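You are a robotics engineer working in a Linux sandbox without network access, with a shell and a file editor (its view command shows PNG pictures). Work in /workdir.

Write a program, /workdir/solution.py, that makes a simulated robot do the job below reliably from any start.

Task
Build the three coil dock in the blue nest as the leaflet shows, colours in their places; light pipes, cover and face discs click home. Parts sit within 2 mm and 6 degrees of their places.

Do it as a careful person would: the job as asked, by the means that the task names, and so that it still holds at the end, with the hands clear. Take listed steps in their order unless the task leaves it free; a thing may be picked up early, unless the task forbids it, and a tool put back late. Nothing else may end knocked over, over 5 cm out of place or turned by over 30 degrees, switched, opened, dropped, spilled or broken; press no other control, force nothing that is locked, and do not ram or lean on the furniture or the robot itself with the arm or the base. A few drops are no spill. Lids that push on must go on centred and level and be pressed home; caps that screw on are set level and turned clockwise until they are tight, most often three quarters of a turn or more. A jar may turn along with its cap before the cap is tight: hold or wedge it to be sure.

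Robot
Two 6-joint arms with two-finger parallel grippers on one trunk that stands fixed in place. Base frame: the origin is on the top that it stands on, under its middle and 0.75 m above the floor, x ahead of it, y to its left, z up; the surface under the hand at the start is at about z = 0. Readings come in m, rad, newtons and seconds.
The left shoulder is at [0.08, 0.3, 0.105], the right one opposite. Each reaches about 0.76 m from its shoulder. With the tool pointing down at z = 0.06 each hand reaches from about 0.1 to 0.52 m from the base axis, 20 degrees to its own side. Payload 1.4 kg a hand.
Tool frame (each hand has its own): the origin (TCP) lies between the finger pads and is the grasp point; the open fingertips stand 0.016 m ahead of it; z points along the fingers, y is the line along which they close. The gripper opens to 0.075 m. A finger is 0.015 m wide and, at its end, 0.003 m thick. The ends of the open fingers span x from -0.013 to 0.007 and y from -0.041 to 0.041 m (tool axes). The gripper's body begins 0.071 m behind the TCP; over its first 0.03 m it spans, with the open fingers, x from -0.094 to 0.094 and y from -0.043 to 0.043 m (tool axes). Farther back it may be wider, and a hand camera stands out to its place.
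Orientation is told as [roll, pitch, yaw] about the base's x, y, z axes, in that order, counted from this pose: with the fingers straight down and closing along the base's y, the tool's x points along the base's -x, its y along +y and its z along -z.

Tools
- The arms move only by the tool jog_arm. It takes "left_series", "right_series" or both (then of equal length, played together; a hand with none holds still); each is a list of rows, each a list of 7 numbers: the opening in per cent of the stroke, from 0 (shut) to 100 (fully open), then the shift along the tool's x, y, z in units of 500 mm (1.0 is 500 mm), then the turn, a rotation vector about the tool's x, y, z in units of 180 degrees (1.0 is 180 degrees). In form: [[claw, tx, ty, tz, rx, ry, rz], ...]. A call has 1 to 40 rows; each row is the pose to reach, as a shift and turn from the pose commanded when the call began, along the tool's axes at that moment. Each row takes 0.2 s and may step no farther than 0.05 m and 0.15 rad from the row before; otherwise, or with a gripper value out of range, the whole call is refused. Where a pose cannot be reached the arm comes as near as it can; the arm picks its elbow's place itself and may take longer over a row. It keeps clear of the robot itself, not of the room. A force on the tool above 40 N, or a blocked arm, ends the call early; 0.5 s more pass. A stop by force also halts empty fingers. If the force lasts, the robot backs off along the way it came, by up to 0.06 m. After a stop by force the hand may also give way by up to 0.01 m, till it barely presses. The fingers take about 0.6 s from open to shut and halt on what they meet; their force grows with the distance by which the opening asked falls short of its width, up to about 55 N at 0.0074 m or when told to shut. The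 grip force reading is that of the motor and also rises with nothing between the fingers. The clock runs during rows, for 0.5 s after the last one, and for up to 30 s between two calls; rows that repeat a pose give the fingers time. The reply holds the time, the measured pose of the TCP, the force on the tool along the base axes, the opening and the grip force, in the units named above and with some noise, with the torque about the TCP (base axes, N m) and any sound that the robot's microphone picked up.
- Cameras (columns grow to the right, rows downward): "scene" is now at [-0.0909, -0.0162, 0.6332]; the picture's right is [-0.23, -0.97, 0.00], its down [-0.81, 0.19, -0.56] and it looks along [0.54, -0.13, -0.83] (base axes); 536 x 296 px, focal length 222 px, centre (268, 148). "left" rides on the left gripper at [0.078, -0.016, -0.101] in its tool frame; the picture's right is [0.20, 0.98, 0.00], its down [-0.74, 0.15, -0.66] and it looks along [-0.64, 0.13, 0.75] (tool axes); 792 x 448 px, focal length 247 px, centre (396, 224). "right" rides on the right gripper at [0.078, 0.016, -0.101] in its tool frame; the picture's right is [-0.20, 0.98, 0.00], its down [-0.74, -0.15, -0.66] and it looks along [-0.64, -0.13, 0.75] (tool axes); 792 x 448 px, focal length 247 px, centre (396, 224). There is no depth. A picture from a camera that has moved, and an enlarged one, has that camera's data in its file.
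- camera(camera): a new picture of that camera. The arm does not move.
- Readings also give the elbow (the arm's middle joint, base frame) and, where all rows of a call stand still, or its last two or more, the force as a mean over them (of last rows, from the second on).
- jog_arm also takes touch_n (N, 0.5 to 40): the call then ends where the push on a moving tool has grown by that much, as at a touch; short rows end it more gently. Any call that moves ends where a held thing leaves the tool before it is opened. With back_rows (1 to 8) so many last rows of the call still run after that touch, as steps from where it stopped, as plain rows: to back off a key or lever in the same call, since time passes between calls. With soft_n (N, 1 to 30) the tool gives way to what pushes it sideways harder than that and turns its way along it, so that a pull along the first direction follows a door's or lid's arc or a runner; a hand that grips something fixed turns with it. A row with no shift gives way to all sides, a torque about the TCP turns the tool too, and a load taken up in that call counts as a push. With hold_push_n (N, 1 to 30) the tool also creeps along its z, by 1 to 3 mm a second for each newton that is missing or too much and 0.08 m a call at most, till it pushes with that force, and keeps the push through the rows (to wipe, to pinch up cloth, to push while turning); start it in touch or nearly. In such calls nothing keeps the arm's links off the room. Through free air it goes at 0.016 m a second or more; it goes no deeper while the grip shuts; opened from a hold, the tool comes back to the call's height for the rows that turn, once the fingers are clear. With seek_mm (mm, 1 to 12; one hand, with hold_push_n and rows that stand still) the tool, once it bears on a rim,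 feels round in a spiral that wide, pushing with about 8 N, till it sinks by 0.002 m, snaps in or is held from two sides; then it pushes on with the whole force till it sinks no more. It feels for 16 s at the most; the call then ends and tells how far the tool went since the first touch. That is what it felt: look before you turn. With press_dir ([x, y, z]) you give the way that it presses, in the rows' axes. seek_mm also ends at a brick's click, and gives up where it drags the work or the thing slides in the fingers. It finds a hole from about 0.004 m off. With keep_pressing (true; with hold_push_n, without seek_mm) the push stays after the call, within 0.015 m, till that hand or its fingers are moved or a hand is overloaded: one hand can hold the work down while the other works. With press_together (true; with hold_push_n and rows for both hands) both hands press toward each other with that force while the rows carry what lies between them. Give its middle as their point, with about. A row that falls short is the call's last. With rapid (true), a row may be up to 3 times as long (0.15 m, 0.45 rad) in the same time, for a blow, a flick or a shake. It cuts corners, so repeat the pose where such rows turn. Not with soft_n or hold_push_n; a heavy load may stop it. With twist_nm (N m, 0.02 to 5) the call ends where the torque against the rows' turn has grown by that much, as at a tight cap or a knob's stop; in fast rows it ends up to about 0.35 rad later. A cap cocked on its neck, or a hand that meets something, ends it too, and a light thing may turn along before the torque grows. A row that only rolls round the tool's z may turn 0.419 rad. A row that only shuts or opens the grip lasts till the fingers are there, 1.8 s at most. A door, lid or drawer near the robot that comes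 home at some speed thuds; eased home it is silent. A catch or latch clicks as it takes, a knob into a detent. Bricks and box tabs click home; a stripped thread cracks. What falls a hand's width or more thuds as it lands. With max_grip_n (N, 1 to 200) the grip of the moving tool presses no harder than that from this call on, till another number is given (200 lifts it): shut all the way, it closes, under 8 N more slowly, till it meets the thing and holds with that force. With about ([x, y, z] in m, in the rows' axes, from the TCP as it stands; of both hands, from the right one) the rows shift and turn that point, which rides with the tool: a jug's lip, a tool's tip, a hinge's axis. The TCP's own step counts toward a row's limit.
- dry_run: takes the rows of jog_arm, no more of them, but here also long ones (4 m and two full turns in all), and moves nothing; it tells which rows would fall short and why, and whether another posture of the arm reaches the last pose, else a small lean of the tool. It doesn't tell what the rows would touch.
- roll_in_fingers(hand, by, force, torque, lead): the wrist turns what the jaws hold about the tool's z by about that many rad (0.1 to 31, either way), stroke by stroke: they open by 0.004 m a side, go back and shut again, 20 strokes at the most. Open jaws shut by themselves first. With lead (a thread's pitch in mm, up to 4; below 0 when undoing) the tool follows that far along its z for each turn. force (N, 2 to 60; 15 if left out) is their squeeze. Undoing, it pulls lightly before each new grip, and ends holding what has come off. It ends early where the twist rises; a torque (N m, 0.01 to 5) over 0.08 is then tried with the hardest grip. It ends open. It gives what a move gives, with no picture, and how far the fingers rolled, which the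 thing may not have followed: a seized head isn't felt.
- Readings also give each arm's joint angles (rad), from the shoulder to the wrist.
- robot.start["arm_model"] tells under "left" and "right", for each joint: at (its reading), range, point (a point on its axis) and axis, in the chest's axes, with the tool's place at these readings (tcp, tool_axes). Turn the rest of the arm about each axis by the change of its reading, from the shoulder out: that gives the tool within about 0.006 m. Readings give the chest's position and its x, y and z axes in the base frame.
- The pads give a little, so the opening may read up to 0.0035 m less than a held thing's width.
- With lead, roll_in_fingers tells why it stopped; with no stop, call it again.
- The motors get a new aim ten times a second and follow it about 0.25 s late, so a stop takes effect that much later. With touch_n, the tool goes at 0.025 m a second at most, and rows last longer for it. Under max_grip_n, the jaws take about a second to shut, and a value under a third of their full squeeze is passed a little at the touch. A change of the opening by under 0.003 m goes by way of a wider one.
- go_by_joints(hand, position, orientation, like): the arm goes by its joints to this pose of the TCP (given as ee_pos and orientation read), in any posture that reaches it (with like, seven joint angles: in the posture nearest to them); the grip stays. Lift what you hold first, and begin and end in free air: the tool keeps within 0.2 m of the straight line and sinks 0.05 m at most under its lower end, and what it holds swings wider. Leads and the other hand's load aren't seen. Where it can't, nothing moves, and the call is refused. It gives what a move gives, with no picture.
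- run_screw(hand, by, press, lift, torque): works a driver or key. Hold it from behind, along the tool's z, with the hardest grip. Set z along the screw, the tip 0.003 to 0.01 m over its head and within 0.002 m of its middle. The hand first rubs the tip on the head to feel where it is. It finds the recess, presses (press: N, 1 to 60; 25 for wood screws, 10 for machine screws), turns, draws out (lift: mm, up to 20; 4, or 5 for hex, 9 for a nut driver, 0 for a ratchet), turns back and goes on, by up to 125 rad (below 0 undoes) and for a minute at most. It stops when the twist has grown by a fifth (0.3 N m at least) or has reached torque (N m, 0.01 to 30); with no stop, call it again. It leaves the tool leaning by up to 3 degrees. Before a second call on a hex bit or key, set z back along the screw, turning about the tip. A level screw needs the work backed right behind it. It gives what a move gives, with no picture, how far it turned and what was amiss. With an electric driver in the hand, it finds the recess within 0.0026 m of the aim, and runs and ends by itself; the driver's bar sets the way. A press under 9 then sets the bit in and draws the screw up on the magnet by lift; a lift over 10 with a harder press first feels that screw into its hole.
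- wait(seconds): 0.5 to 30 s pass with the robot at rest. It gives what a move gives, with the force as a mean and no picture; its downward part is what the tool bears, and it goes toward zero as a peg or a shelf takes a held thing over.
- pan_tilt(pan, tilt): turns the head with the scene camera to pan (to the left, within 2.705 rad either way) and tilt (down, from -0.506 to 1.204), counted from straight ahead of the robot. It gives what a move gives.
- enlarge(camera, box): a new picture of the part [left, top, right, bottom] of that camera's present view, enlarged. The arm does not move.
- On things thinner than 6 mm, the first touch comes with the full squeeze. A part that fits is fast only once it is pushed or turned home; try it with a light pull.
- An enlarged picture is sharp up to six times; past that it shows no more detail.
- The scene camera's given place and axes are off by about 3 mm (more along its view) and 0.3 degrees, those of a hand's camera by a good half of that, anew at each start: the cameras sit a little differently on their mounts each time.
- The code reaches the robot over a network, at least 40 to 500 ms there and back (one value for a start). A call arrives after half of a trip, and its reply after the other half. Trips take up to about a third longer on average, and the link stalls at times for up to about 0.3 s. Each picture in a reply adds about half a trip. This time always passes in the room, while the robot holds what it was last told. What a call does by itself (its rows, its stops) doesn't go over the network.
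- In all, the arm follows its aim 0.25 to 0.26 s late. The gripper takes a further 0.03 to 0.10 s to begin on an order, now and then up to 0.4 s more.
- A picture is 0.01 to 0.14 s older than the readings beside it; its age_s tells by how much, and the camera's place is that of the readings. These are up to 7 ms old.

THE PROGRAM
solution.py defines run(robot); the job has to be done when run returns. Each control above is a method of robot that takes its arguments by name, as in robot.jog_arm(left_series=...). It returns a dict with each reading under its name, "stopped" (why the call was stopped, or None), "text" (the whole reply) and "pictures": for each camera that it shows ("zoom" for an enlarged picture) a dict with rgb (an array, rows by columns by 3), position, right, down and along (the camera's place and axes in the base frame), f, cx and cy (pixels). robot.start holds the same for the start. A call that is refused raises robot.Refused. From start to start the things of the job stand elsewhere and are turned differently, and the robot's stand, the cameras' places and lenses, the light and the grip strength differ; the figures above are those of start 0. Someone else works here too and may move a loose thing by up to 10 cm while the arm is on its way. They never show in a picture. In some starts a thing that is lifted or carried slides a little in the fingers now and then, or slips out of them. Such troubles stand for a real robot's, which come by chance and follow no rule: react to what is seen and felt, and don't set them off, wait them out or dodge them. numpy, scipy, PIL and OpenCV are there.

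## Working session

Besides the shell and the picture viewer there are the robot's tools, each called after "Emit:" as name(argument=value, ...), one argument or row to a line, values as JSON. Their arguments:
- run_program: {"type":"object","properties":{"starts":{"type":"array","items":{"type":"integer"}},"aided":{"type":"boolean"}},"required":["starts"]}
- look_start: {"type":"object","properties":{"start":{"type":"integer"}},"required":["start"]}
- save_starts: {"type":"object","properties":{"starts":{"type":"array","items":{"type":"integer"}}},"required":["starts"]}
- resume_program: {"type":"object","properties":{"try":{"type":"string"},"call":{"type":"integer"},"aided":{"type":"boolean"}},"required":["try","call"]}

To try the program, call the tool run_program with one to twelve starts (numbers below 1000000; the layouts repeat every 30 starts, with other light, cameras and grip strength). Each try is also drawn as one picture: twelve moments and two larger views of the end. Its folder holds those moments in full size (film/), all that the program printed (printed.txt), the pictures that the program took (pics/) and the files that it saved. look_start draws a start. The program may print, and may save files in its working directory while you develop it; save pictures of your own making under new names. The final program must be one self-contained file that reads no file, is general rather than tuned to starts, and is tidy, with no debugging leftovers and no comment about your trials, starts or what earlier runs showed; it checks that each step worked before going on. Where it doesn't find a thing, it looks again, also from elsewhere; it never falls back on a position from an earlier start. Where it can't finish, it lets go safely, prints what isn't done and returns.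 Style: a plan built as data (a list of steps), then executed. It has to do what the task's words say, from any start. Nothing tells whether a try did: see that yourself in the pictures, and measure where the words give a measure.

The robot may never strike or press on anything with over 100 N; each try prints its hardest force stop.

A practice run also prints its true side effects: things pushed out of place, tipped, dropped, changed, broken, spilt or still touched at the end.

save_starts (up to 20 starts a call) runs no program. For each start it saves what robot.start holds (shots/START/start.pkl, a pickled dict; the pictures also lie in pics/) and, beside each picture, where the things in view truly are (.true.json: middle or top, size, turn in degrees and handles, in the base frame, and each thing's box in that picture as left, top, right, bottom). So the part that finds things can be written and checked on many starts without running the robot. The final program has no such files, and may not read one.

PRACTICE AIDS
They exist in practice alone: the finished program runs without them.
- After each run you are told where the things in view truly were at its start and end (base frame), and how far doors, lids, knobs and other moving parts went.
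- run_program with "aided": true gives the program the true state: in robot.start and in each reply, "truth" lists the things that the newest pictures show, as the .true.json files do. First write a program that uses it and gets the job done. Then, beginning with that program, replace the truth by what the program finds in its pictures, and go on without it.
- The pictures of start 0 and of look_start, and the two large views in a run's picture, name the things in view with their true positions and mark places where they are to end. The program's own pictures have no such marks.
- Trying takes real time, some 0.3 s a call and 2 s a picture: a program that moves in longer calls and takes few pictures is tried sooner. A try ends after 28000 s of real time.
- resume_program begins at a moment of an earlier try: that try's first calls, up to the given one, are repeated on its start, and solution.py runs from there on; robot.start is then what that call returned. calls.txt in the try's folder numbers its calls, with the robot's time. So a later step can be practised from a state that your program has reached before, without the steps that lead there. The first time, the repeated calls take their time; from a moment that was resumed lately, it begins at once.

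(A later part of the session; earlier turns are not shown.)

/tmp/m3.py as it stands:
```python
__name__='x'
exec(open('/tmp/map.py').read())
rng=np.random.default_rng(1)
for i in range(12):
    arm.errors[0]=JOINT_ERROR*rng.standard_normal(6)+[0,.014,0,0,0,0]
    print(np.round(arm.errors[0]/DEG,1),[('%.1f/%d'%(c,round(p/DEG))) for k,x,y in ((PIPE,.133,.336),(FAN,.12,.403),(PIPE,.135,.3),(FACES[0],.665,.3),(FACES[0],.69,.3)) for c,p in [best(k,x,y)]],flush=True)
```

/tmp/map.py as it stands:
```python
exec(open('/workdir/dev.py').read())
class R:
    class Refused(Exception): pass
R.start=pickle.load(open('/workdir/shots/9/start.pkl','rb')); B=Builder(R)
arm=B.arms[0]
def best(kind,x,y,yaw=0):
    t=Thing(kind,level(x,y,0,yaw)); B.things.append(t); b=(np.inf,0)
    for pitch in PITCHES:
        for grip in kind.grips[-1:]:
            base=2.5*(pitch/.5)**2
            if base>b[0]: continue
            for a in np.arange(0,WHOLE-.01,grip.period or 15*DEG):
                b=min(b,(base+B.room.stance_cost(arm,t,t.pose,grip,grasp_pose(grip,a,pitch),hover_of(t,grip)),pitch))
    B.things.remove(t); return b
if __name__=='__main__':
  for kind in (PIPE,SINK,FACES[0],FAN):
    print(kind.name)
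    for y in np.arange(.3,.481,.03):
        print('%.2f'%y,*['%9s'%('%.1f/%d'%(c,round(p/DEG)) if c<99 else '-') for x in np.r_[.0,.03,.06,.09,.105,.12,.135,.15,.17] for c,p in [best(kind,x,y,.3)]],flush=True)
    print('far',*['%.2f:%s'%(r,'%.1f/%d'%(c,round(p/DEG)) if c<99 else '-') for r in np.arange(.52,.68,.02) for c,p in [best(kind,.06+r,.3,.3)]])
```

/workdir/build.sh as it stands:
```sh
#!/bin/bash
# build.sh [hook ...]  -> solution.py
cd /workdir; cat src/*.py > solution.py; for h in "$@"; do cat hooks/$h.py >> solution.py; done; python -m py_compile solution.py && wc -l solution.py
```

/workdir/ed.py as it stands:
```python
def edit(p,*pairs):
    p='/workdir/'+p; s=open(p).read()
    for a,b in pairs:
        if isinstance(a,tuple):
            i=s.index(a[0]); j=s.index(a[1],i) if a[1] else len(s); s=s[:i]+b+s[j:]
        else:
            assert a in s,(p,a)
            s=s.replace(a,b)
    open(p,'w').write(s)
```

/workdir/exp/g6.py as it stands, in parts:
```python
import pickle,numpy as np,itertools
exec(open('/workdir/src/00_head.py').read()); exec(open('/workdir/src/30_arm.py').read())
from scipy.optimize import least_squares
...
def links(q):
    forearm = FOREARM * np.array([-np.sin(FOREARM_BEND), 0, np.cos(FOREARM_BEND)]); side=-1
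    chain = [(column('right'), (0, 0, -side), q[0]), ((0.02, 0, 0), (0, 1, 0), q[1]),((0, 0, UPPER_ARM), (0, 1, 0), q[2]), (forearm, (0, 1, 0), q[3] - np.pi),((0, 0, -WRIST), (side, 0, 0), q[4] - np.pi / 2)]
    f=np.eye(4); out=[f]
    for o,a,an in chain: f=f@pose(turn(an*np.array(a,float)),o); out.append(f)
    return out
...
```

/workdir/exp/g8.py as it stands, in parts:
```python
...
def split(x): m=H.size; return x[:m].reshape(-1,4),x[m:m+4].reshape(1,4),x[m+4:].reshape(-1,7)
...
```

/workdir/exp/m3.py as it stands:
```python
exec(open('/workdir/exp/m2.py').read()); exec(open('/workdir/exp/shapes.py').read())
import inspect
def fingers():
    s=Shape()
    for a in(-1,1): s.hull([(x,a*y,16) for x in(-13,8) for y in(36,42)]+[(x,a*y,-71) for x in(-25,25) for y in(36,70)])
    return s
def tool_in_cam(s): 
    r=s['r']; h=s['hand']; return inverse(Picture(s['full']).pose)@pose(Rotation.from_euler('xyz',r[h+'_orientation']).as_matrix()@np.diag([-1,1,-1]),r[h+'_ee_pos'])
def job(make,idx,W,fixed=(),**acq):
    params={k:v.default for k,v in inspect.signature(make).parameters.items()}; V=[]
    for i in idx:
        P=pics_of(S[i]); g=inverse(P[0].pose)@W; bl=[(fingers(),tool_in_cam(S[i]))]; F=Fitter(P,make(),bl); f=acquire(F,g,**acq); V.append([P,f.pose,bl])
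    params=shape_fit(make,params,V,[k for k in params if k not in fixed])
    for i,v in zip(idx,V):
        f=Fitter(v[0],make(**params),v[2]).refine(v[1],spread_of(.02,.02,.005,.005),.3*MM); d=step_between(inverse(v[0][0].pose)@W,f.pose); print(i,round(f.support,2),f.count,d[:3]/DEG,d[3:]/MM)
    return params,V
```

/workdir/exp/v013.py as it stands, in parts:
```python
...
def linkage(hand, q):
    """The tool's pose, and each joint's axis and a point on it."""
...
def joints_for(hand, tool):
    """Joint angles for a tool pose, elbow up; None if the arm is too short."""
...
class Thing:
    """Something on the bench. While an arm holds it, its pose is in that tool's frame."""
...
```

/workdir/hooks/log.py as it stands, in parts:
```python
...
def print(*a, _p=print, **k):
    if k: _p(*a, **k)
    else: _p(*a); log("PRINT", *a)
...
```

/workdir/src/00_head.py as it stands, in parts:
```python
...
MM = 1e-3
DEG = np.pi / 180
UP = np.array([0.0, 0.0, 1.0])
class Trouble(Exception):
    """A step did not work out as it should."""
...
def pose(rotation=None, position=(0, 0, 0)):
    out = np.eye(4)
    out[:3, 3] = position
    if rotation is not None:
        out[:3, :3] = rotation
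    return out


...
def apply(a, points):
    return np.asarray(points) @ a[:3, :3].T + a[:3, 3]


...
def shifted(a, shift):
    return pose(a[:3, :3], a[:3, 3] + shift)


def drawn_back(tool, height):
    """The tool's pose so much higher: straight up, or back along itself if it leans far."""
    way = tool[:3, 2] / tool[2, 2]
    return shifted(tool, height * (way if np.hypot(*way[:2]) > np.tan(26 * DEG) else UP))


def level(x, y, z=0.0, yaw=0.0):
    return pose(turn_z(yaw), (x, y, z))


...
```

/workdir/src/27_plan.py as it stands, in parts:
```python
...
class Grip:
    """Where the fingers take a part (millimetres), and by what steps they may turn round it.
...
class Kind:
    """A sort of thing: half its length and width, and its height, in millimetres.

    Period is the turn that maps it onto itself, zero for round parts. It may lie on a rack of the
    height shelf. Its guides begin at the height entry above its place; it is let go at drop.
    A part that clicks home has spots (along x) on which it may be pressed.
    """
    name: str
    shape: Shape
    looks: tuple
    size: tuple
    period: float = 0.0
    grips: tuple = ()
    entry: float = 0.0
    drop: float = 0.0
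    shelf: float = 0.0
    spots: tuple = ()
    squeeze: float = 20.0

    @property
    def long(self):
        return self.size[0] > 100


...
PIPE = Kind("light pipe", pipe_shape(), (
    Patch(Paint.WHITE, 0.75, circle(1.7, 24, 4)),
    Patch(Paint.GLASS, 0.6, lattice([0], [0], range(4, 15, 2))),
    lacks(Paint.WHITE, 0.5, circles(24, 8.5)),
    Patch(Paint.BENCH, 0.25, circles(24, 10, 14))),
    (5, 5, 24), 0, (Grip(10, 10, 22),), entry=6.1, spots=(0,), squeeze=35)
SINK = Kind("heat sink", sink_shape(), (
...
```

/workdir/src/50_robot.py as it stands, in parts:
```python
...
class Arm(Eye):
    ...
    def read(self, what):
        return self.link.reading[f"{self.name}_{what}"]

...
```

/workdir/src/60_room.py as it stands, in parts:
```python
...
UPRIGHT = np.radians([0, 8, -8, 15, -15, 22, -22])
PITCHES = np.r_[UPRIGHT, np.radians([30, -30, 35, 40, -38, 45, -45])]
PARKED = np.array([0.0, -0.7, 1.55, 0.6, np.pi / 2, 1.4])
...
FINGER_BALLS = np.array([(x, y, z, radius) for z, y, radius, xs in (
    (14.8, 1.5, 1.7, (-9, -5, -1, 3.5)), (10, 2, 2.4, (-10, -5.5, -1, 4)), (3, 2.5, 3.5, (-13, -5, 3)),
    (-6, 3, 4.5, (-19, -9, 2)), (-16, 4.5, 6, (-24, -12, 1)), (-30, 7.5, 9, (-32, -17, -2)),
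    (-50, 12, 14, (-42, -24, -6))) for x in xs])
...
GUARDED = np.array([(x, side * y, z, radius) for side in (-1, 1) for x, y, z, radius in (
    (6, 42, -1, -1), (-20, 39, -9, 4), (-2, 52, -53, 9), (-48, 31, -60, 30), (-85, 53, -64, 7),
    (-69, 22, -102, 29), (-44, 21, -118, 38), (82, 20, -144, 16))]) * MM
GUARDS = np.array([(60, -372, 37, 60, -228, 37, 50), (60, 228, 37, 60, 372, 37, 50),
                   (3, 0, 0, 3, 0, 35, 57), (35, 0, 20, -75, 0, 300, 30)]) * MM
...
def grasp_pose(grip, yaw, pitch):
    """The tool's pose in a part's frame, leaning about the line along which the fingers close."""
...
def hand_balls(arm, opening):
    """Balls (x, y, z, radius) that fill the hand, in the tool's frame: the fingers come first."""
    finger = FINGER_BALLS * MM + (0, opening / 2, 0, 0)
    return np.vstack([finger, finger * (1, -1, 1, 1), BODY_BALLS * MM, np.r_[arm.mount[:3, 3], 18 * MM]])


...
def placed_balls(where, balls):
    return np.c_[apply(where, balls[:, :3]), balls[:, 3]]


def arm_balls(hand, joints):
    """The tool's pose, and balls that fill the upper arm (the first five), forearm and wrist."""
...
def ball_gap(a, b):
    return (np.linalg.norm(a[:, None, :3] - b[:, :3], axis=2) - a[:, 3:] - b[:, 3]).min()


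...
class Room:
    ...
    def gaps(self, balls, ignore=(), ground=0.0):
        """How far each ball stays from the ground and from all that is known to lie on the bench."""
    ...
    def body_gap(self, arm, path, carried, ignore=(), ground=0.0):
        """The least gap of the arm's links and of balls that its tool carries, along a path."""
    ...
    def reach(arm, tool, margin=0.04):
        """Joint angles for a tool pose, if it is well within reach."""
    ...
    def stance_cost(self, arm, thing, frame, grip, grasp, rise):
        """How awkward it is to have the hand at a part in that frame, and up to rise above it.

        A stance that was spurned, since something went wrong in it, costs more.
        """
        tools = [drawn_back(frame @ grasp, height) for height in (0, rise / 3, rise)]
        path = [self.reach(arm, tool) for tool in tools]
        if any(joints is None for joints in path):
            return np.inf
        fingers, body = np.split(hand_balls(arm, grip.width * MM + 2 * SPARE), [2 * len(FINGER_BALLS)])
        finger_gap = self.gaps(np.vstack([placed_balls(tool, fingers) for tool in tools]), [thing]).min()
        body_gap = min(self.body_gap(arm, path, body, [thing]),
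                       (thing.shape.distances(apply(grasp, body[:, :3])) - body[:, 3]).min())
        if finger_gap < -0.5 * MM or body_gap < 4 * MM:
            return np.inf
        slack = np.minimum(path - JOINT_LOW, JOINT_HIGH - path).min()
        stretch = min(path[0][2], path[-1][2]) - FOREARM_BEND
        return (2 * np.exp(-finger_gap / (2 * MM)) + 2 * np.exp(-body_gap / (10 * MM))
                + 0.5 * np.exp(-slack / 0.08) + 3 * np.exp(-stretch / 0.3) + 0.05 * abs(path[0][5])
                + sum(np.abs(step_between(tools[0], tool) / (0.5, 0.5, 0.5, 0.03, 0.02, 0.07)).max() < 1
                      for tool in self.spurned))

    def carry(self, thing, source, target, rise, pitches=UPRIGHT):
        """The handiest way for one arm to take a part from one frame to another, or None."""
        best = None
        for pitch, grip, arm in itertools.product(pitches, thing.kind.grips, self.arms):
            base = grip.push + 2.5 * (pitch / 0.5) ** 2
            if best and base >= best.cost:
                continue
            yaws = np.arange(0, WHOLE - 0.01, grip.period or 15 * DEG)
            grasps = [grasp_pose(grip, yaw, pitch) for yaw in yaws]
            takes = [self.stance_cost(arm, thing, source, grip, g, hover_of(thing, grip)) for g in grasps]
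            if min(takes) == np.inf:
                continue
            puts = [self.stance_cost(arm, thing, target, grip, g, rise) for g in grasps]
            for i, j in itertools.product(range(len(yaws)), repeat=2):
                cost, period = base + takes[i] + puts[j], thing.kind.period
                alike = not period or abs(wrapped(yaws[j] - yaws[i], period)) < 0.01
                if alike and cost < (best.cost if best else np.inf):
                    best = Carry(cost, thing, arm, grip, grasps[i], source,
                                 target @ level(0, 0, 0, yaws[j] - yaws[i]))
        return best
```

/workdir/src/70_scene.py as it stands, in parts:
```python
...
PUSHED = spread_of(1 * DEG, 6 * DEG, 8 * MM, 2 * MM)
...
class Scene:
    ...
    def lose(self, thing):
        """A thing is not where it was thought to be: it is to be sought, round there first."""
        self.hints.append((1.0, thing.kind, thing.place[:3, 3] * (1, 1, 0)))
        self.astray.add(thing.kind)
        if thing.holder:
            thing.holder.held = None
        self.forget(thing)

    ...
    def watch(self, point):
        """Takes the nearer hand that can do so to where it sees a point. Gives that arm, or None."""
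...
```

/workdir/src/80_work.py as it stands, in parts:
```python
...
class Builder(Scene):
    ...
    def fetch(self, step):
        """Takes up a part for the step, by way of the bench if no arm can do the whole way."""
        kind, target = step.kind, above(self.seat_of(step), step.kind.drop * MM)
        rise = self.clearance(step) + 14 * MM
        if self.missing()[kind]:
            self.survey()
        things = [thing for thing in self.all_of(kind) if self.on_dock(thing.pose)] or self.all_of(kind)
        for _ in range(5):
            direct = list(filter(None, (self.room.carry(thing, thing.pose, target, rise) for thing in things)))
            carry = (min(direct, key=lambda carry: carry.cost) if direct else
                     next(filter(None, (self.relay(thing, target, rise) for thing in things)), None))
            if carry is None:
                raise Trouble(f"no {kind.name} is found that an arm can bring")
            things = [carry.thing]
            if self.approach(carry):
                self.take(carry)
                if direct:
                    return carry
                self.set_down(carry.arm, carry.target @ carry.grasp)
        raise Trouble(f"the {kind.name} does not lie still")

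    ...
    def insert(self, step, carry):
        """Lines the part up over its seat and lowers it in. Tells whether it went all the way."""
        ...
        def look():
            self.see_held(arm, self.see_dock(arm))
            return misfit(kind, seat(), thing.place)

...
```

```bash
cd /workdir && grep -h "TAKE light pipe" runs/020_start99/log.txt runs/014_start99/log.txt | cut -c1-150; grep "things" runs/020_start99/log.txt | cut -c1-700; cat > /tmp/m4.py <<'EOF'
__name__='x'
exec(open('/tmp/map.py').read())
def parts(joints):
    tool, _, points = linkage(arm.name, joints - arm.errors[0])
    rods = np.vstack([GUARDS, np.r_[points[1], points[2], 54 * MM]])
    offsets, spans = apply(tool, GUARDED[:, :3])[:, None] - rods[:, :3], rods[:, 3:6] - rods[:, :3]
    shares = ((offsets * spans).sum(2) / (spans ** 2).sum(1)).clip(0, 1)
    G=(np.linalg.norm(offsets - shares[..., None] * spans, axis=2) - rods[:, 6] - GUARDED[:, 3:])
    return 'base %.0f(b%d) upper %.0f(b%d)'%(G[:,1].min()/MM,G[:,1].argmin(),G[:,4].min()/MM,G[:,4].argmin())
t=Thing(PIPE,level(.133,.336))
for tips in (10,15):
  g=Grip(10,tips,22)
  for p in (-30,-38,-45,-50):
    for a in (0,7.5,15,22.5,30,37.5):
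        tool=t.pose@grasp_pose(g,a*DEG,p*DEG); q=B.room.reach(arm,tool); 
        if q is None: print(tips,p,a,'unreach',joints_for('left',tool)); continue
        body=hand_balls(arm,.02)[2*len(FINGER_BALLS):]; tl,links=arm_balls('left',q); bb=placed_balls(tl,body)
        print(tips,p,a,parts(q),'bench %.0f'%(B.room.gaps(bb).min()/MM),'links %.0f'%(ball_gap(bb,links[:5])/MM),q.round(2))
EOF
python /tmp/m4.py
```

```text
[136 392s] TAKE light pipe [0.184, 0.154, -0.0] tilt 0 to [0.292, 0.271, 0.023] left cost 0.3 pitch -0 yaw -29 -> -14
[160 443s] TAKE light pipe [0.392, 0.03, -0.0] tilt 0 to [0.293, 0.197, 0.023] left cost 0.5 pitch -0 yaw 61 -> -29
[185 499s] TAKE light pipe [0.123, 0.339, 0.0] tilt 0 to [0.295, 0.123, 0.023] left cost 2.2 pitch -15 yaw 75 -> -119
[188 507s] TAKE light pipe [0.123, 0.339, 0.0] tilt 0 to [0.295, 0.123, 0.023] left cost 3.2 pitch -15 yaw 75 -> -119
[191 512s] TAKE light pipe [0.123, 0.339, 0.0] tilt 0 to [0.295, 0.123, 0.023] left cost 4.2 pitch -15 yaw 75 -> -119
[192 513s] TAKE light pipe [0.123, 0.339, 0.0] tilt 0 to [0.295, 0.123, 0.023] left cost 5.2 pitch -15 yaw 75 -> -119
[193 515s] TAKE light pipe [0.123, 0.339, 0.0] tilt 0 to [0.295, 0.123, 0.023] left cost 6.2 pitch -15 yaw 75 -> -119
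[194 516s] TAKE light pipe [0.123, 0.339, 0.0] tilt 0 to [0.295, 0.123, 0.023] left cost 7.2 pitch -15 yaw 75 -> -119
[163 1030s] TAKE light pipe [0.183, 0.153, 0.0] tilt 0 to [0.292, 0.27, 0.023] left cost 0.3 pitch -0 yaw -29 -> -14
[187 1121s] TAKE light pipe [0.381, 0.016, -0.0] tilt 0 to [0.293, 0.196, 0.023] left cost 0.6 pitch -0 yaw -135 -> -29
[303 1424s] TAKE light pipe [0.392, 0.03, -0.0] tilt 0 to [0.293, 0.196, 0.023] left cost 0.5 pitch -0 yaw 61 -> -29
[335 1504s] TAKE light pipe [0.123, 0.339, 0.003] tilt 2 to [0.295, 0.124, 0.023] left cost 2.4 pitch -15 yaw 75 -> -119
[336 1507s] TAKE light pipe [0.123, 0.339, 0.003] tilt 2 to [0.295, 0.124, 0.023] left cost 2.4 pitch -15 yaw 75 -> -119
[337 1509s] TAKE light pipe [0.123, 0.339, 0.003] tilt 2 to [0.295, 0.124, 0.023] left cost 2.4 pitch -15 yaw 75 -> -119
[337 1510s] TAKE light pipe [0.123, 0.339, 0.003] tilt 2 to [0.295, 0.124, 0.023] left cost 2.4 pitch -15 yaw 75 -> -119
[337 1510s] TAKE light pipe [0.123, 0.339, 0.003] tilt 2 to [0.295, 0.124, 0.023] left cost 2.4 pitch -15 yaw 75 -> -119
[337 1510s] TAKE light pipe [0.123, 0.339, 0.003] tilt 2 to [0.295, 0.124, 0.023] left cost 2.4 pitch -15 yaw 75 -> -119
[59 203s]   things [('leaflet', 0.52, 0.31), ('nest', 0.3, 0.24), ('cover', 0.44, 0.52), ('floor', 0.16, 0.56), ('board', 0.31, 0.56), ('ferrite', 0.24, -0.08), ('ferrite', 0.24, -0.0), ('ferrite', 0.24, -0.15), ('fan', 0.17, -0.06), ('pink fa', 0.45, -0.28), ('grey fa', 0.59, 0.03), ('heat si', 0.37, -0.23), ('heat si', 0.09, -0.06), ('yellow ', 0.32, -0.15), ('blue co', 0.32, -0.08), ('heat si', 0.2, 0.21), ('black f', 0.46, 0.01), ('red coi', 0.32, 0.0), ('light p', 0.19, 0.15), ('light p', 0.4, 0.03), ('light p', 0.13, 0.34)]
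10 -30 0 base 23(b0) upper -17(b7) bench 41 links -19 [-0.18  0.06  2.4   1.2   1.66 -0.16]
10 -30 7.5 base 17(b8) upper -16(b7) bench 41 links -18 [-0.26  0.07  2.39  1.2   1.64 -0.11]
10 -30 15 base 12(b8) upper -14(b7) bench 41 links -17 [-0.34  0.08  2.38  1.2   1.61 -0.07]
10 -30 22.5 base 7(b8) upper -11(b7) bench 41 links -14 [-0.42  0.08  2.38  1.21  1.58 -0.02]
10 -30 30 base 2(b8) upper -11(b15) bench 41 links -11 [-0.5   0.08  2.38  1.21  1.56  0.02]
10 -30 37.5 base -3(b8) upper -14(b15) bench 41 links -8 [-0.58  0.08  2.38  1.2   1.53  0.07]
10 -38 0 base 24(b0) upper -9(b7) bench 30 links -12 [-0.17  0.21  2.34  1.24  1.67 -0.13]
10 -38 7.5 base 19(b8) upper -7(b7) bench 30 links -11 [-0.25  0.22  2.33  1.25  1.64 -0.09]
10 -38 15 base 14(b8) upper -5(b7) bench 30 links -9 [-0.33  0.23  2.32  1.25  1.62 -0.06]
10 -38 22.5 base 8(b8) upper -2(b7) bench 30 links -7 [-0.42  0.23  2.32  1.25  1.59 -0.02]
10 -38 30 base 3(b8) upper -2(b15) bench 30 links -4 [-0.5   0.23  2.32  1.25  1.56  0.02]
10 -38 37.5 base -1(b8) upper -5(b15) bench 30 links -1 [-0.58  0.23  2.32  1.25  1.53  0.06]
10 -45 0 base 26(b0) upper -2(b7) bench 16 links -5 [-0.16  0.35  2.29  1.29  1.68 -0.11]
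10 -45 7.5 base 20(b8) upper -0(b7) bench 16 links -3 [-0.24  0.35  2.28  1.29  1.65 -0.08]
10 -45 15 base 15(b8) upper 2(b7) bench 16 links -1 [-0.33  0.36  2.27  1.3   1.62 -0.05]
10 -45 22.5 base 10(b8) upper 4(b7) bench 16 links 1 [-0.42  0.36  2.26  1.3   1.59 -0.02]
10 -45 30 base 4(b8) upper 4(b15) bench 16 links 3 [-0.5   0.36  2.26  1.3   1.55  0.02]
10 -45 37.5 base -0(b8) upper 2(b15) bench 16 links 6 [-0.59  0.36  2.27  1.3   1.52  0.05]
10 -50 0 base 26(b0) upper 2(b7) bench 6 links 1 [-0.15  0.44  2.25  1.32  1.69 -0.1 ]
10 -50 7.5 base 21(b8) upper 4(b7) bench 6 links 3 [-0.24  0.45  2.24  1.32  1.65 -0.07]
10 -50 15 base 16(b8) upper 6(b7) bench 6 links 5 [-0.33  0.45  2.23  1.33  1.62 -0.04]
10 -50 22.5 base 10(b8) upper 8(b7) bench 6 links 7 [-0.41  0.45  2.23  1.33  1.59 -0.01]
10 -50 30 base 5(b8) upper 8(b15) bench 6 links 9 [-0.5   0.45  2.23  1.33  1.55  0.01]
10 -50 37.5 base 0(b8) upper 6(b15) bench 6 links 11 [-0.59  0.45  2.23  1.33  1.52  0.04]
15 -30 0 base 22(b0) upper -17(b7) bench 46 links -20 [-0.18  0.04  2.39  1.22  1.66 -0.16]
15 -30 7.5 base 17(b8) upper -15(b7) bench 46 links -19 [-0.26  0.05  2.38  1.22  1.64 -0.11]
15 -30 15 base 11(b8) upper -13(b7) bench 46 links -18 [-0.34  0.06  2.38  1.23  1.61 -0.07]
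15 -30 22.5 base 6(b8) upper -10(b7) bench 46 links -15 [-0.42  0.06  2.37  1.23  1.58 -0.02]
15 -30 30 base 1(b8) upper -10(b15) bench 46 links -12 [-0.5   0.06  2.37  1.23  1.56  0.02]
15 -30 37.5 base -3(b8) upper -13(b15) bench 46 links -8 [-0.58  0.06  2.38  1.23  1.53  0.07]
15 -38 0 base 24(b0) upper -9(b7) bench 35 links -12 [-0.17  0.2   2.33  1.26  1.67 -0.13]
15 -38 7.5 base 19(b8) upper -7(b7) bench 35 links -11 [-0.25  0.21  2.32  1.27  1.64 -0.09]
15 -38 15 base 13(b8) upper -4(b7) bench 35 links -9 [-0.33  0.21  2.31  1.27  1.62 -0.06]
15 -38 22.5 base 8(b8) upper -2(b7) bench 35 links -7 [-0.42  0.22  2.31  1.28  1.59 -0.02]
15 -38 30 base 3(b8) upper -2(b15) bench 35 links -4 [-0.5   0.22  2.31  1.28  1.56  0.02]
15 -38 37.5 base -2(b8) upper -4(b15) bench 35 links -1 [-0.58  0.21  2.31  1.27  1.53  0.06]
15 -45 0 base 26(b0) upper -2(b7) bench 21 links -4 [-0.16  0.33  2.28  1.31  1.68 -0.11]
15 -45 7.5 base 20(b8) upper -0(b7) bench 21 links -3 [-0.24  0.34  2.27  1.31  1.65 -0.08]
15 -45 15 base 15(b8) upper 2(b7) bench 21 links -1 [-0.33  0.35  2.26  1.32  1.62 -0.05]
15 -45 22.5 base 10(b8) upper 4(b7) bench 21 links 1 [-0.42  0.35  2.26  1.32  1.59 -0.02]
15 -45 30 base 5(b8) upper 4(b15) bench 21 links 4 [-0.5   0.35  2.26  1.32  1.55  0.02]
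15 -45 37.5 base -0(b8) upper 2(b15) bench 21 links 6 [-0.59  0.35  2.26  1.32  1.52  0.05]
15 -50 0 base 27(b0) upper 2(b7) bench 11 links 1 [-0.15  0.42  2.25  1.34  1.69 -0.1 ]
15 -50 7.5 base 22(b8) upper 4(b7) bench 11 links 4 [-0.24  0.43  2.23  1.35  1.65 -0.07]
15 -50 15 base 16(b8) upper 6(b7) bench 11 links 6 [-0.33  0.44  2.23  1.35  1.62 -0.04]
15 -50 22.5 base 11(b8) upper 8(b7) bench 11 links 8 [-0.41  0.44  2.22  1.35  1.59 -0.01]
15 -50 30 base 6(b8) upper 8(b15) bench 11 links 10 [-0.5   0.44  2.22  1.35  1.55  0.01]
15 -50 37.5 base 1(b8) upper 6(b15) bench 11 links 11 [-0.59  0.44  2.23  1.35  1.52  0.04]
```

```bash
cd /workdir && cat > /tmp/e3.py <<'EOF'
import sys; sys.path.insert(0,'/workdir')
from ed import edit
edit('src/60_room.py',
('[30, -30, 35, 40, -38, 45, -45]','[30, -30, 35, 40, -38, 45, -45, -50]'),
('base = grip.push + 2.5','base = 3 * thing.kind.grips.index(grip) + 2.5'))
edit('src/27_plan.py',('(Grip(10, 10, 22),)','(Grip(10, 10, 22), Grip(10, 15, 22))'),
('''    height shelf. Its guides begin''','''    height shelf. Its best grip comes first. Its guides begin'''))
edit('src/80_work.py',
('''            if carry is None:
                raise Trouble(f"no {kind.name} is found that an arm can bring")
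''','''            if carry is None:
                for thing in things:
                    arm = self.watch(thing.pose[:3, 3])
                    if not (arm and self.look(arm, thing, 15 * MM, PUSHED, least=0.7)):
                        self.lose(thing)
                raise Trouble(f"no {kind.name} is found that an arm can bring")
'''))
EOF
python /tmp/e3.py; sed -i 's/for grip in kind.grips\[-1:\]/for grip in kind.grips/' /tmp/map.py; sed -i 's/((PIPE,.133,.336),(FAN,.12,.403),(PIPE,.135,.3),(FACES\[0\],.665,.3),(FACES\[0\],.69,.3))/((PIPE,.133,.336),(PIPE,.128,.338),(PIPE,.123,.339),(FAN,.131,.369),(FAN,.158,.271))/' /tmp/m3.py; python /tmp/m3.py; ./build.sh log
```

```text
[ 0.3  1.6  0.3 -2.1  1.7  0.9] ['inf/-50', 'inf/-50', 'inf/-50', '7.5/-45', '5.5/-38']
[-0.5  1.4  0.4  0.5  0.1  1.1] ['inf/-50', 'inf/-50', 'inf/-50', '7.5/-45', '5.3/-38']
[-0.7  0.6 -0.5  1.   0.1 -0.6] ['inf/-50', 'inf/-50', 'inf/-50', '7.6/-45', '5.4/-38']
[-0.8  0.6  0.  -0.4  2.4  2. ] ['inf/-50', 'inf/-50', 'inf/-50', '7.5/-45', '5.4/-38']
[-2.6 -1.  -0.2 -0.7  0.4  0.4] ['inf/-50', 'inf/-50', 'inf/-50', '7.5/-45', '5.5/-38']
[ 2.1 -0.3 -0.4  3.3  1.2  1.3] ['8.9/-50', '9.2/-50', 'inf/-50', '7.5/-45', '5.2/-38']
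[-0.5 -0.8  0.2  0.2 -2.3 -1.4] ['inf/-50', 'inf/-50', 'inf/-50', '7.5/-45', '5.4/-38']
[-0.1 -0.1 -0.1  0.2  0.1 -1. ] ['inf/-50', 'inf/-50', 'inf/-50', '7.5/-45', '5.4/-38']
[ 0.6  1.7  0.3 -1.3  1.4 -1. ] ['inf/-50', 'inf/-50', 'inf/-50', '7.6/-45', '5.4/-38']
[ 0.9 -0.2  0.9 -0.  -2.4 -0.6] ['inf/-50', 'inf/-50', 'inf/-50', '7.5/-45', '4.1/-30']
[ 0.1  1.1 -1.  -1.8  0.4 -0.9] ['inf/-50', 'inf/-50', 'inf/-50', 'inf/-50', '5.8/-38']
[ 0.2  1.5 -1.6  0.4  2.3 -0.6] ['inf/-50', 'inf/-50', 'inf/-50', 'inf/-50', '5.8/-38']
2268 solution.py
```

```bash
cd /workdir && cat > /tmp/m5.py <<'EOF'
exec(open('/tmp/m4.py').read().split('t=Thing')[0])
t=Thing(PIPE,level(.133,.336))
g=PIPE.grips[1]
for p in (-45,-50,-55):
    for a in (15,22.5,30):
      for h in (0,.01,.029):
        tool=drawn_back(t.pose@grasp_pose(g,a*DEG,p*DEG),h); q=B.room.reach(arm,tool); 
        if q is None: print(p,a,h,'unreach',joints_for('left',tool)); continue
        f,body=np.split(hand_balls(arm,.02),[2*len(FINGER_BALLS)]); tl,links=arm_balls('left',q); bb=placed_balls(tl,body)
        print(p,a,h,parts(q),'bench %.0f'%(B.room.gaps(bb).min()/MM),'links %.0f'%(ball_gap(bb,links[:5])/MM),'own %.0f'%(B.room.gaps(links[3:]).min()/MM),'fing %.1f'%(B.room.gaps(placed_balls(tl,f)).min()/MM),'all %.1f'%(B.room.body_gap(arm,[q],body)/MM),q.round(2))
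EOF
python /tmp/m5.py
```

```text
-45 15 0 base 15(b8) upper 2(b7) bench 21 links -1 own 49 fing 15.6 all -0.7 [-0.33  0.35  2.26  1.32  1.62 -0.05]
-45 15 0.01 base 26(b8) upper 8(b7) bench 31 links 9 own 59 fing 25.6 all 9.1 [-0.33  0.35  2.21  1.37  1.62 -0.05]
-45 15 0.029 base 49(b8) upper 18(b7) bench 50 links 15 own 78 fing 44.6 all 15.0 [-0.32  0.36  2.09  1.48  1.61 -0.04]
-45 22.5 0 base 10(b8) upper 4(b7) bench 21 links 1 own 49 fing 15.6 all 1.4 [-0.42  0.35  2.26  1.32  1.59 -0.02]
-45 22.5 0.01 base 20(b8) upper 10(b7) bench 31 links 11 own 59 fing 25.6 all 11.1 [-0.41  0.35  2.2   1.38  1.59 -0.02]
-45 22.5 0.029 base 43(b8) upper 19(b7) bench 50 links 16 own 78 fing 44.6 all 16.4 [-0.41  0.36  2.09  1.48  1.59 -0.01]
-45 30 0 base 5(b8) upper 4(b15) bench 21 links 4 own 49 fing 15.6 all 3.6 [-0.5   0.35  2.26  1.32  1.55  0.02]
-45 30 0.01 base 15(b8) upper 10(b15) bench 31 links 13 own 59 fing 25.6 all 12.9 [-0.5   0.35  2.2   1.38  1.56  0.02]
-45 30 0.029 base 37(b8) upper 19(b15) bench 50 links 18 own 78 fing 44.6 all 18.1 [-0.5   0.36  2.09  1.48  1.56  0.01]
-50 15 0 base 16(b8) upper 6(b7) bench 11 links 6 own 32 fing 15.5 all 5.6 [-0.33  0.44  2.23  1.35  1.62 -0.04]
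-50 15 0.01 base 29(b8) upper 12(b7) bench 21 links 14 own 42 fing 25.5 all 14.2 [-0.32  0.44  2.16  1.41  1.62 -0.04]
-50 15 0.029 unreach [-0.319  0.456  2.035  1.523  1.615 -0.037]
-50 22.5 0 base 11(b8) upper 8(b7) bench 11 links 8 own 32 fing 15.5 all 7.6 [-0.41  0.44  2.22  1.35  1.59 -0.01]
-50 22.5 0.01 base 23(b8) upper 14(b7) bench 21 links 15 own 42 fing 25.5 all 15.5 [-0.41  0.44  2.16  1.41  1.59 -0.01]
-50 22.5 0.029 unreach [-0.412  0.459  2.03   1.525  1.586 -0.012]
-50 30 0 base 6(b8) upper 8(b15) bench 11 links 10 own 32 fing 15.5 all 8.6 [-0.5   0.44  2.22  1.35  1.55  0.01]
-50 30 0.01 base 17(b8) upper 14(b15) bench 21 links 17 own 42 fing 25.5 all 17.0 [-0.5   0.44  2.16  1.41  1.55  0.01]
-50 30 0.029 unreach [-0.504  0.459  2.03   1.525  1.556  0.012]
-55 15 0 base 17(b8) upper 10(b7) bench 1 links 12 own 16 fing 13.3 all 0.6 [-0.33  0.53  2.19  1.38  1.62 -0.04]
-55 15 0.01 base 32(b8) upper 16(b7) bench 11 links 15 own 26 fing 23.3 all 10.6 [-0.32  0.53  2.12  1.45  1.62 -0.03]
-55 15 0.029 unreach [-0.317  0.555  1.971  1.575  1.616 -0.032]
-55 22.5 0 base 12(b8) upper 12(b7) bench 1 links 14 own 16 fing 13.3 all 0.6 [-0.41  0.53  2.19  1.39  1.59 -0.01]
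-55 22.5 0.01 base 26(b8) upper 18(b7) bench 11 links 16 own 26 fing 23.3 all 10.6 [-0.41  0.53  2.11  1.45  1.59 -0.01]
-55 22.5 0.029 unreach [-0.411  0.558  1.966  1.577  1.586 -0.011]
-55 30 0 base 7(b8) upper 12(b15) bench 1 links 16 own 16 fing 13.3 all 0.6 [-0.5   0.53  2.19  1.39  1.55  0.01]
-55 30 0.01 base 21(b8) upper 18(b15) bench 11 links 18 own 26 fing 23.3 all 10.6 [-0.5   0.53  2.11  1.45  1.55  0.01]
-55 30 0.029 unreach [-0.505  0.558  1.966  1.577  1.556  0.011]
```

```bash
cd /workdir && cat > /tmp/e4.py <<'EOF'
import sys; sys.path.insert(0,'/workdir')
from ed import edit
edit('src/00_head.py',
(('def drawn_back','def level'),'''def drawn_back(tool, distance):
    """The tool's pose so far straight up, or back along itself if it leans far."""
    return shifted(tool, distance * (UP if -tool[2, 2] > np.cos(26 * DEG) else -tool[:3, 2]))


'''))
EOF
python /tmp/e4.py; python /tmp/m3.py; python /tmp/map.py | grep -A8 "pipe\|fan"; ./build.sh log
```

```text
[ 0.3  1.6  0.3 -2.1  1.7  0.9] ['inf/-50', 'inf/-50', 'inf/-50', '7.4/-45', '5.4/-38']
[-0.5  1.4  0.4  0.5  0.1  1.1] ['8.6/-50', '8.9/-50', 'inf/-50', '7.4/-45', '5.2/-38']
[-0.7  0.6 -0.5  1.   0.1 -0.6] ['8.7/-50', 'inf/-50', 'inf/-50', '7.5/-45', '5.4/-38']
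[-0.8  0.6  0.  -0.4  2.4  2. ] ['8.6/-50', '8.9/-50', 'inf/-50', '7.4/-45', '5.4/-38']
[-2.6 -1.  -0.2 -0.7  0.4  0.4] ['8.7/-50', 'inf/-50', 'inf/-50', '7.5/-45', '5.4/-38']
[ 2.1 -0.3 -0.4  3.3  1.2  1.3] ['8.6/-50', '8.9/-50', 'inf/-50', '7.4/-45', '5.2/-38']
[-0.5 -0.8  0.2  0.2 -2.3 -1.4] ['8.8/-50', 'inf/-50', 'inf/-50', '7.4/-45', '5.3/-38']
[-0.1 -0.1 -0.1  0.2  0.1 -1. ] ['8.8/-50', 'inf/-50', 'inf/-50', '7.5/-45', '5.4/-38']
[ 0.6  1.7  0.3 -1.3  1.4 -1. ] ['9.0/-50', '9.1/-50', 'inf/-50', '7.5/-45', '5.4/-38']
[ 0.9 -0.2  0.9 -0.  -2.4 -0.6] ['8.6/-50', '9.1/-50', 'inf/-50', '7.4/-45', '4.1/-30']
[ 0.1  1.1 -1.  -1.8  0.4 -0.9] ['inf/-50', 'inf/-50', 'inf/-50', 'inf/-50', '5.8/-38']
[ 0.2  1.5 -1.6  0.4  2.3 -0.6] ['9.0/-50', 'inf/-50', 'inf/-50', 'inf/-50', '5.8/-38']
light pipe
0.30         -         -         -         -         -         -   9.1/-50   7.1/-45   1.9/-15
0.33         -         -         -         -         -         -   7.5/-45   5.6/-38   1.6/-15
0.36         -         -         -         -         -         -   7.0/-45   2.6/-22     0.7/0
0.39   3.9/-30   7.7/-45         -   8.7/-50   7.1/-45   4.1/-30     1.2/0    0.7/-8     0.2/0
0.42     0.5/0   2.2/-22   2.4/-22   2.3/-22    1.4/-8     0.6/0     0.2/0     0.2/0     0.1/0
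0.45     0.2/0    0.6/-8    0.9/-8     0.5/0     0.3/0     0.2/0     0.1/0     0.1/0     0.1/0
0.48     0.1/0     0.1/0     0.1/0     0.1/0     0.1/0     0.1/0     0.0/0     0.0/0     0.0/0
far 0.52:1.3/-15 0.54:1.8/-15 0.56:3.0/30 0.58:3.2/30 0.60:4.1/35 0.62:5.3/40 0.64:5.9/40 0.66:7.3/45 0.68:-
--
fan
0.30         -         -         -         -         -         -         -   7.2/-45   3.6/-30
0.33         -         -         -         -         -         -         -   6.9/-45   3.5/-30
0.36         -         -         -         -         -         -   7.3/-45   5.3/-38   2.6/-22
0.39         -         -         -         -   7.5/-45   5.5/-38   3.8/-30   2.6/-22     0.6/0
0.42   2.1/-22   2.4/-22   4.0/-30         -    1.4/-8     0.9/0    1.0/-8    0.8/-8     0.3/0
0.45    0.8/-8   1.1/-15   1.3/-15    1.1/-8     0.6/0     0.2/0     0.2/0     0.2/0     0.2/0
0.48     0.3/0    0.4/-8    0.4/-8     0.2/0     0.2/0     0.1/0     0.1/0     0.1/0     0.1/0
far 0.52:1.8/22 0.54:2.2/22 0.56:3.1/30 0.58:3.3/30 0.60:4.3/35 0.62:5.5/40 0.64:6.9/45 0.66:- 0.68:-
2267 solution.py
```

```bash
cd /workdir && cat > /tmp/e5.py <<'EOF'
import sys; sys.path.insert(0,'/workdir')
from ed import edit
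edit('src/60_room.py',
('path = [self.reach(arm, tool) for tool in tools]','path = [self.reach(arm, tool, margin) for tool, margin in zip(tools, (0.04, 0.03, 0.015))]'))
EOF
python /tmp/e5.py; python /tmp/m3.py | cut -c30-70; ./build.sh log; cp solution.py exp/dev_023.py
```

```text
9] ['8.7/-50', '9.1/-50', 'inf/-50', '7.4
1] ['8.6/-50', '8.9/-50', 'inf/-50', '7.4
6] ['8.7/-50', 'inf/-50', 'inf/-50', '7.5
 ] ['8.6/-50', '8.9/-50', 'inf/-50', '7.4
4] ['8.7/-50', 'inf/-50', 'inf/-50', '7.5
3] ['8.6/-50', '8.9/-50', 'inf/-50', '7.4
4] ['8.8/-50', 'inf/-50', 'inf/-50', '7.4
 ] ['8.8/-50', 'inf/-50', 'inf/-50', '7.5
 ] ['8.6/-50', '9.1/-50', 'inf/-50', '7.5
6] ['8.6/-50', '9.1/-50', 'inf/-50', '7.4
9] ['9.0/-50', 'inf/-50', 'inf/-50', 'inf
6] ['9.0/-50', 'inf/-50', 'inf/-50', 'inf
2267 solution.py
```

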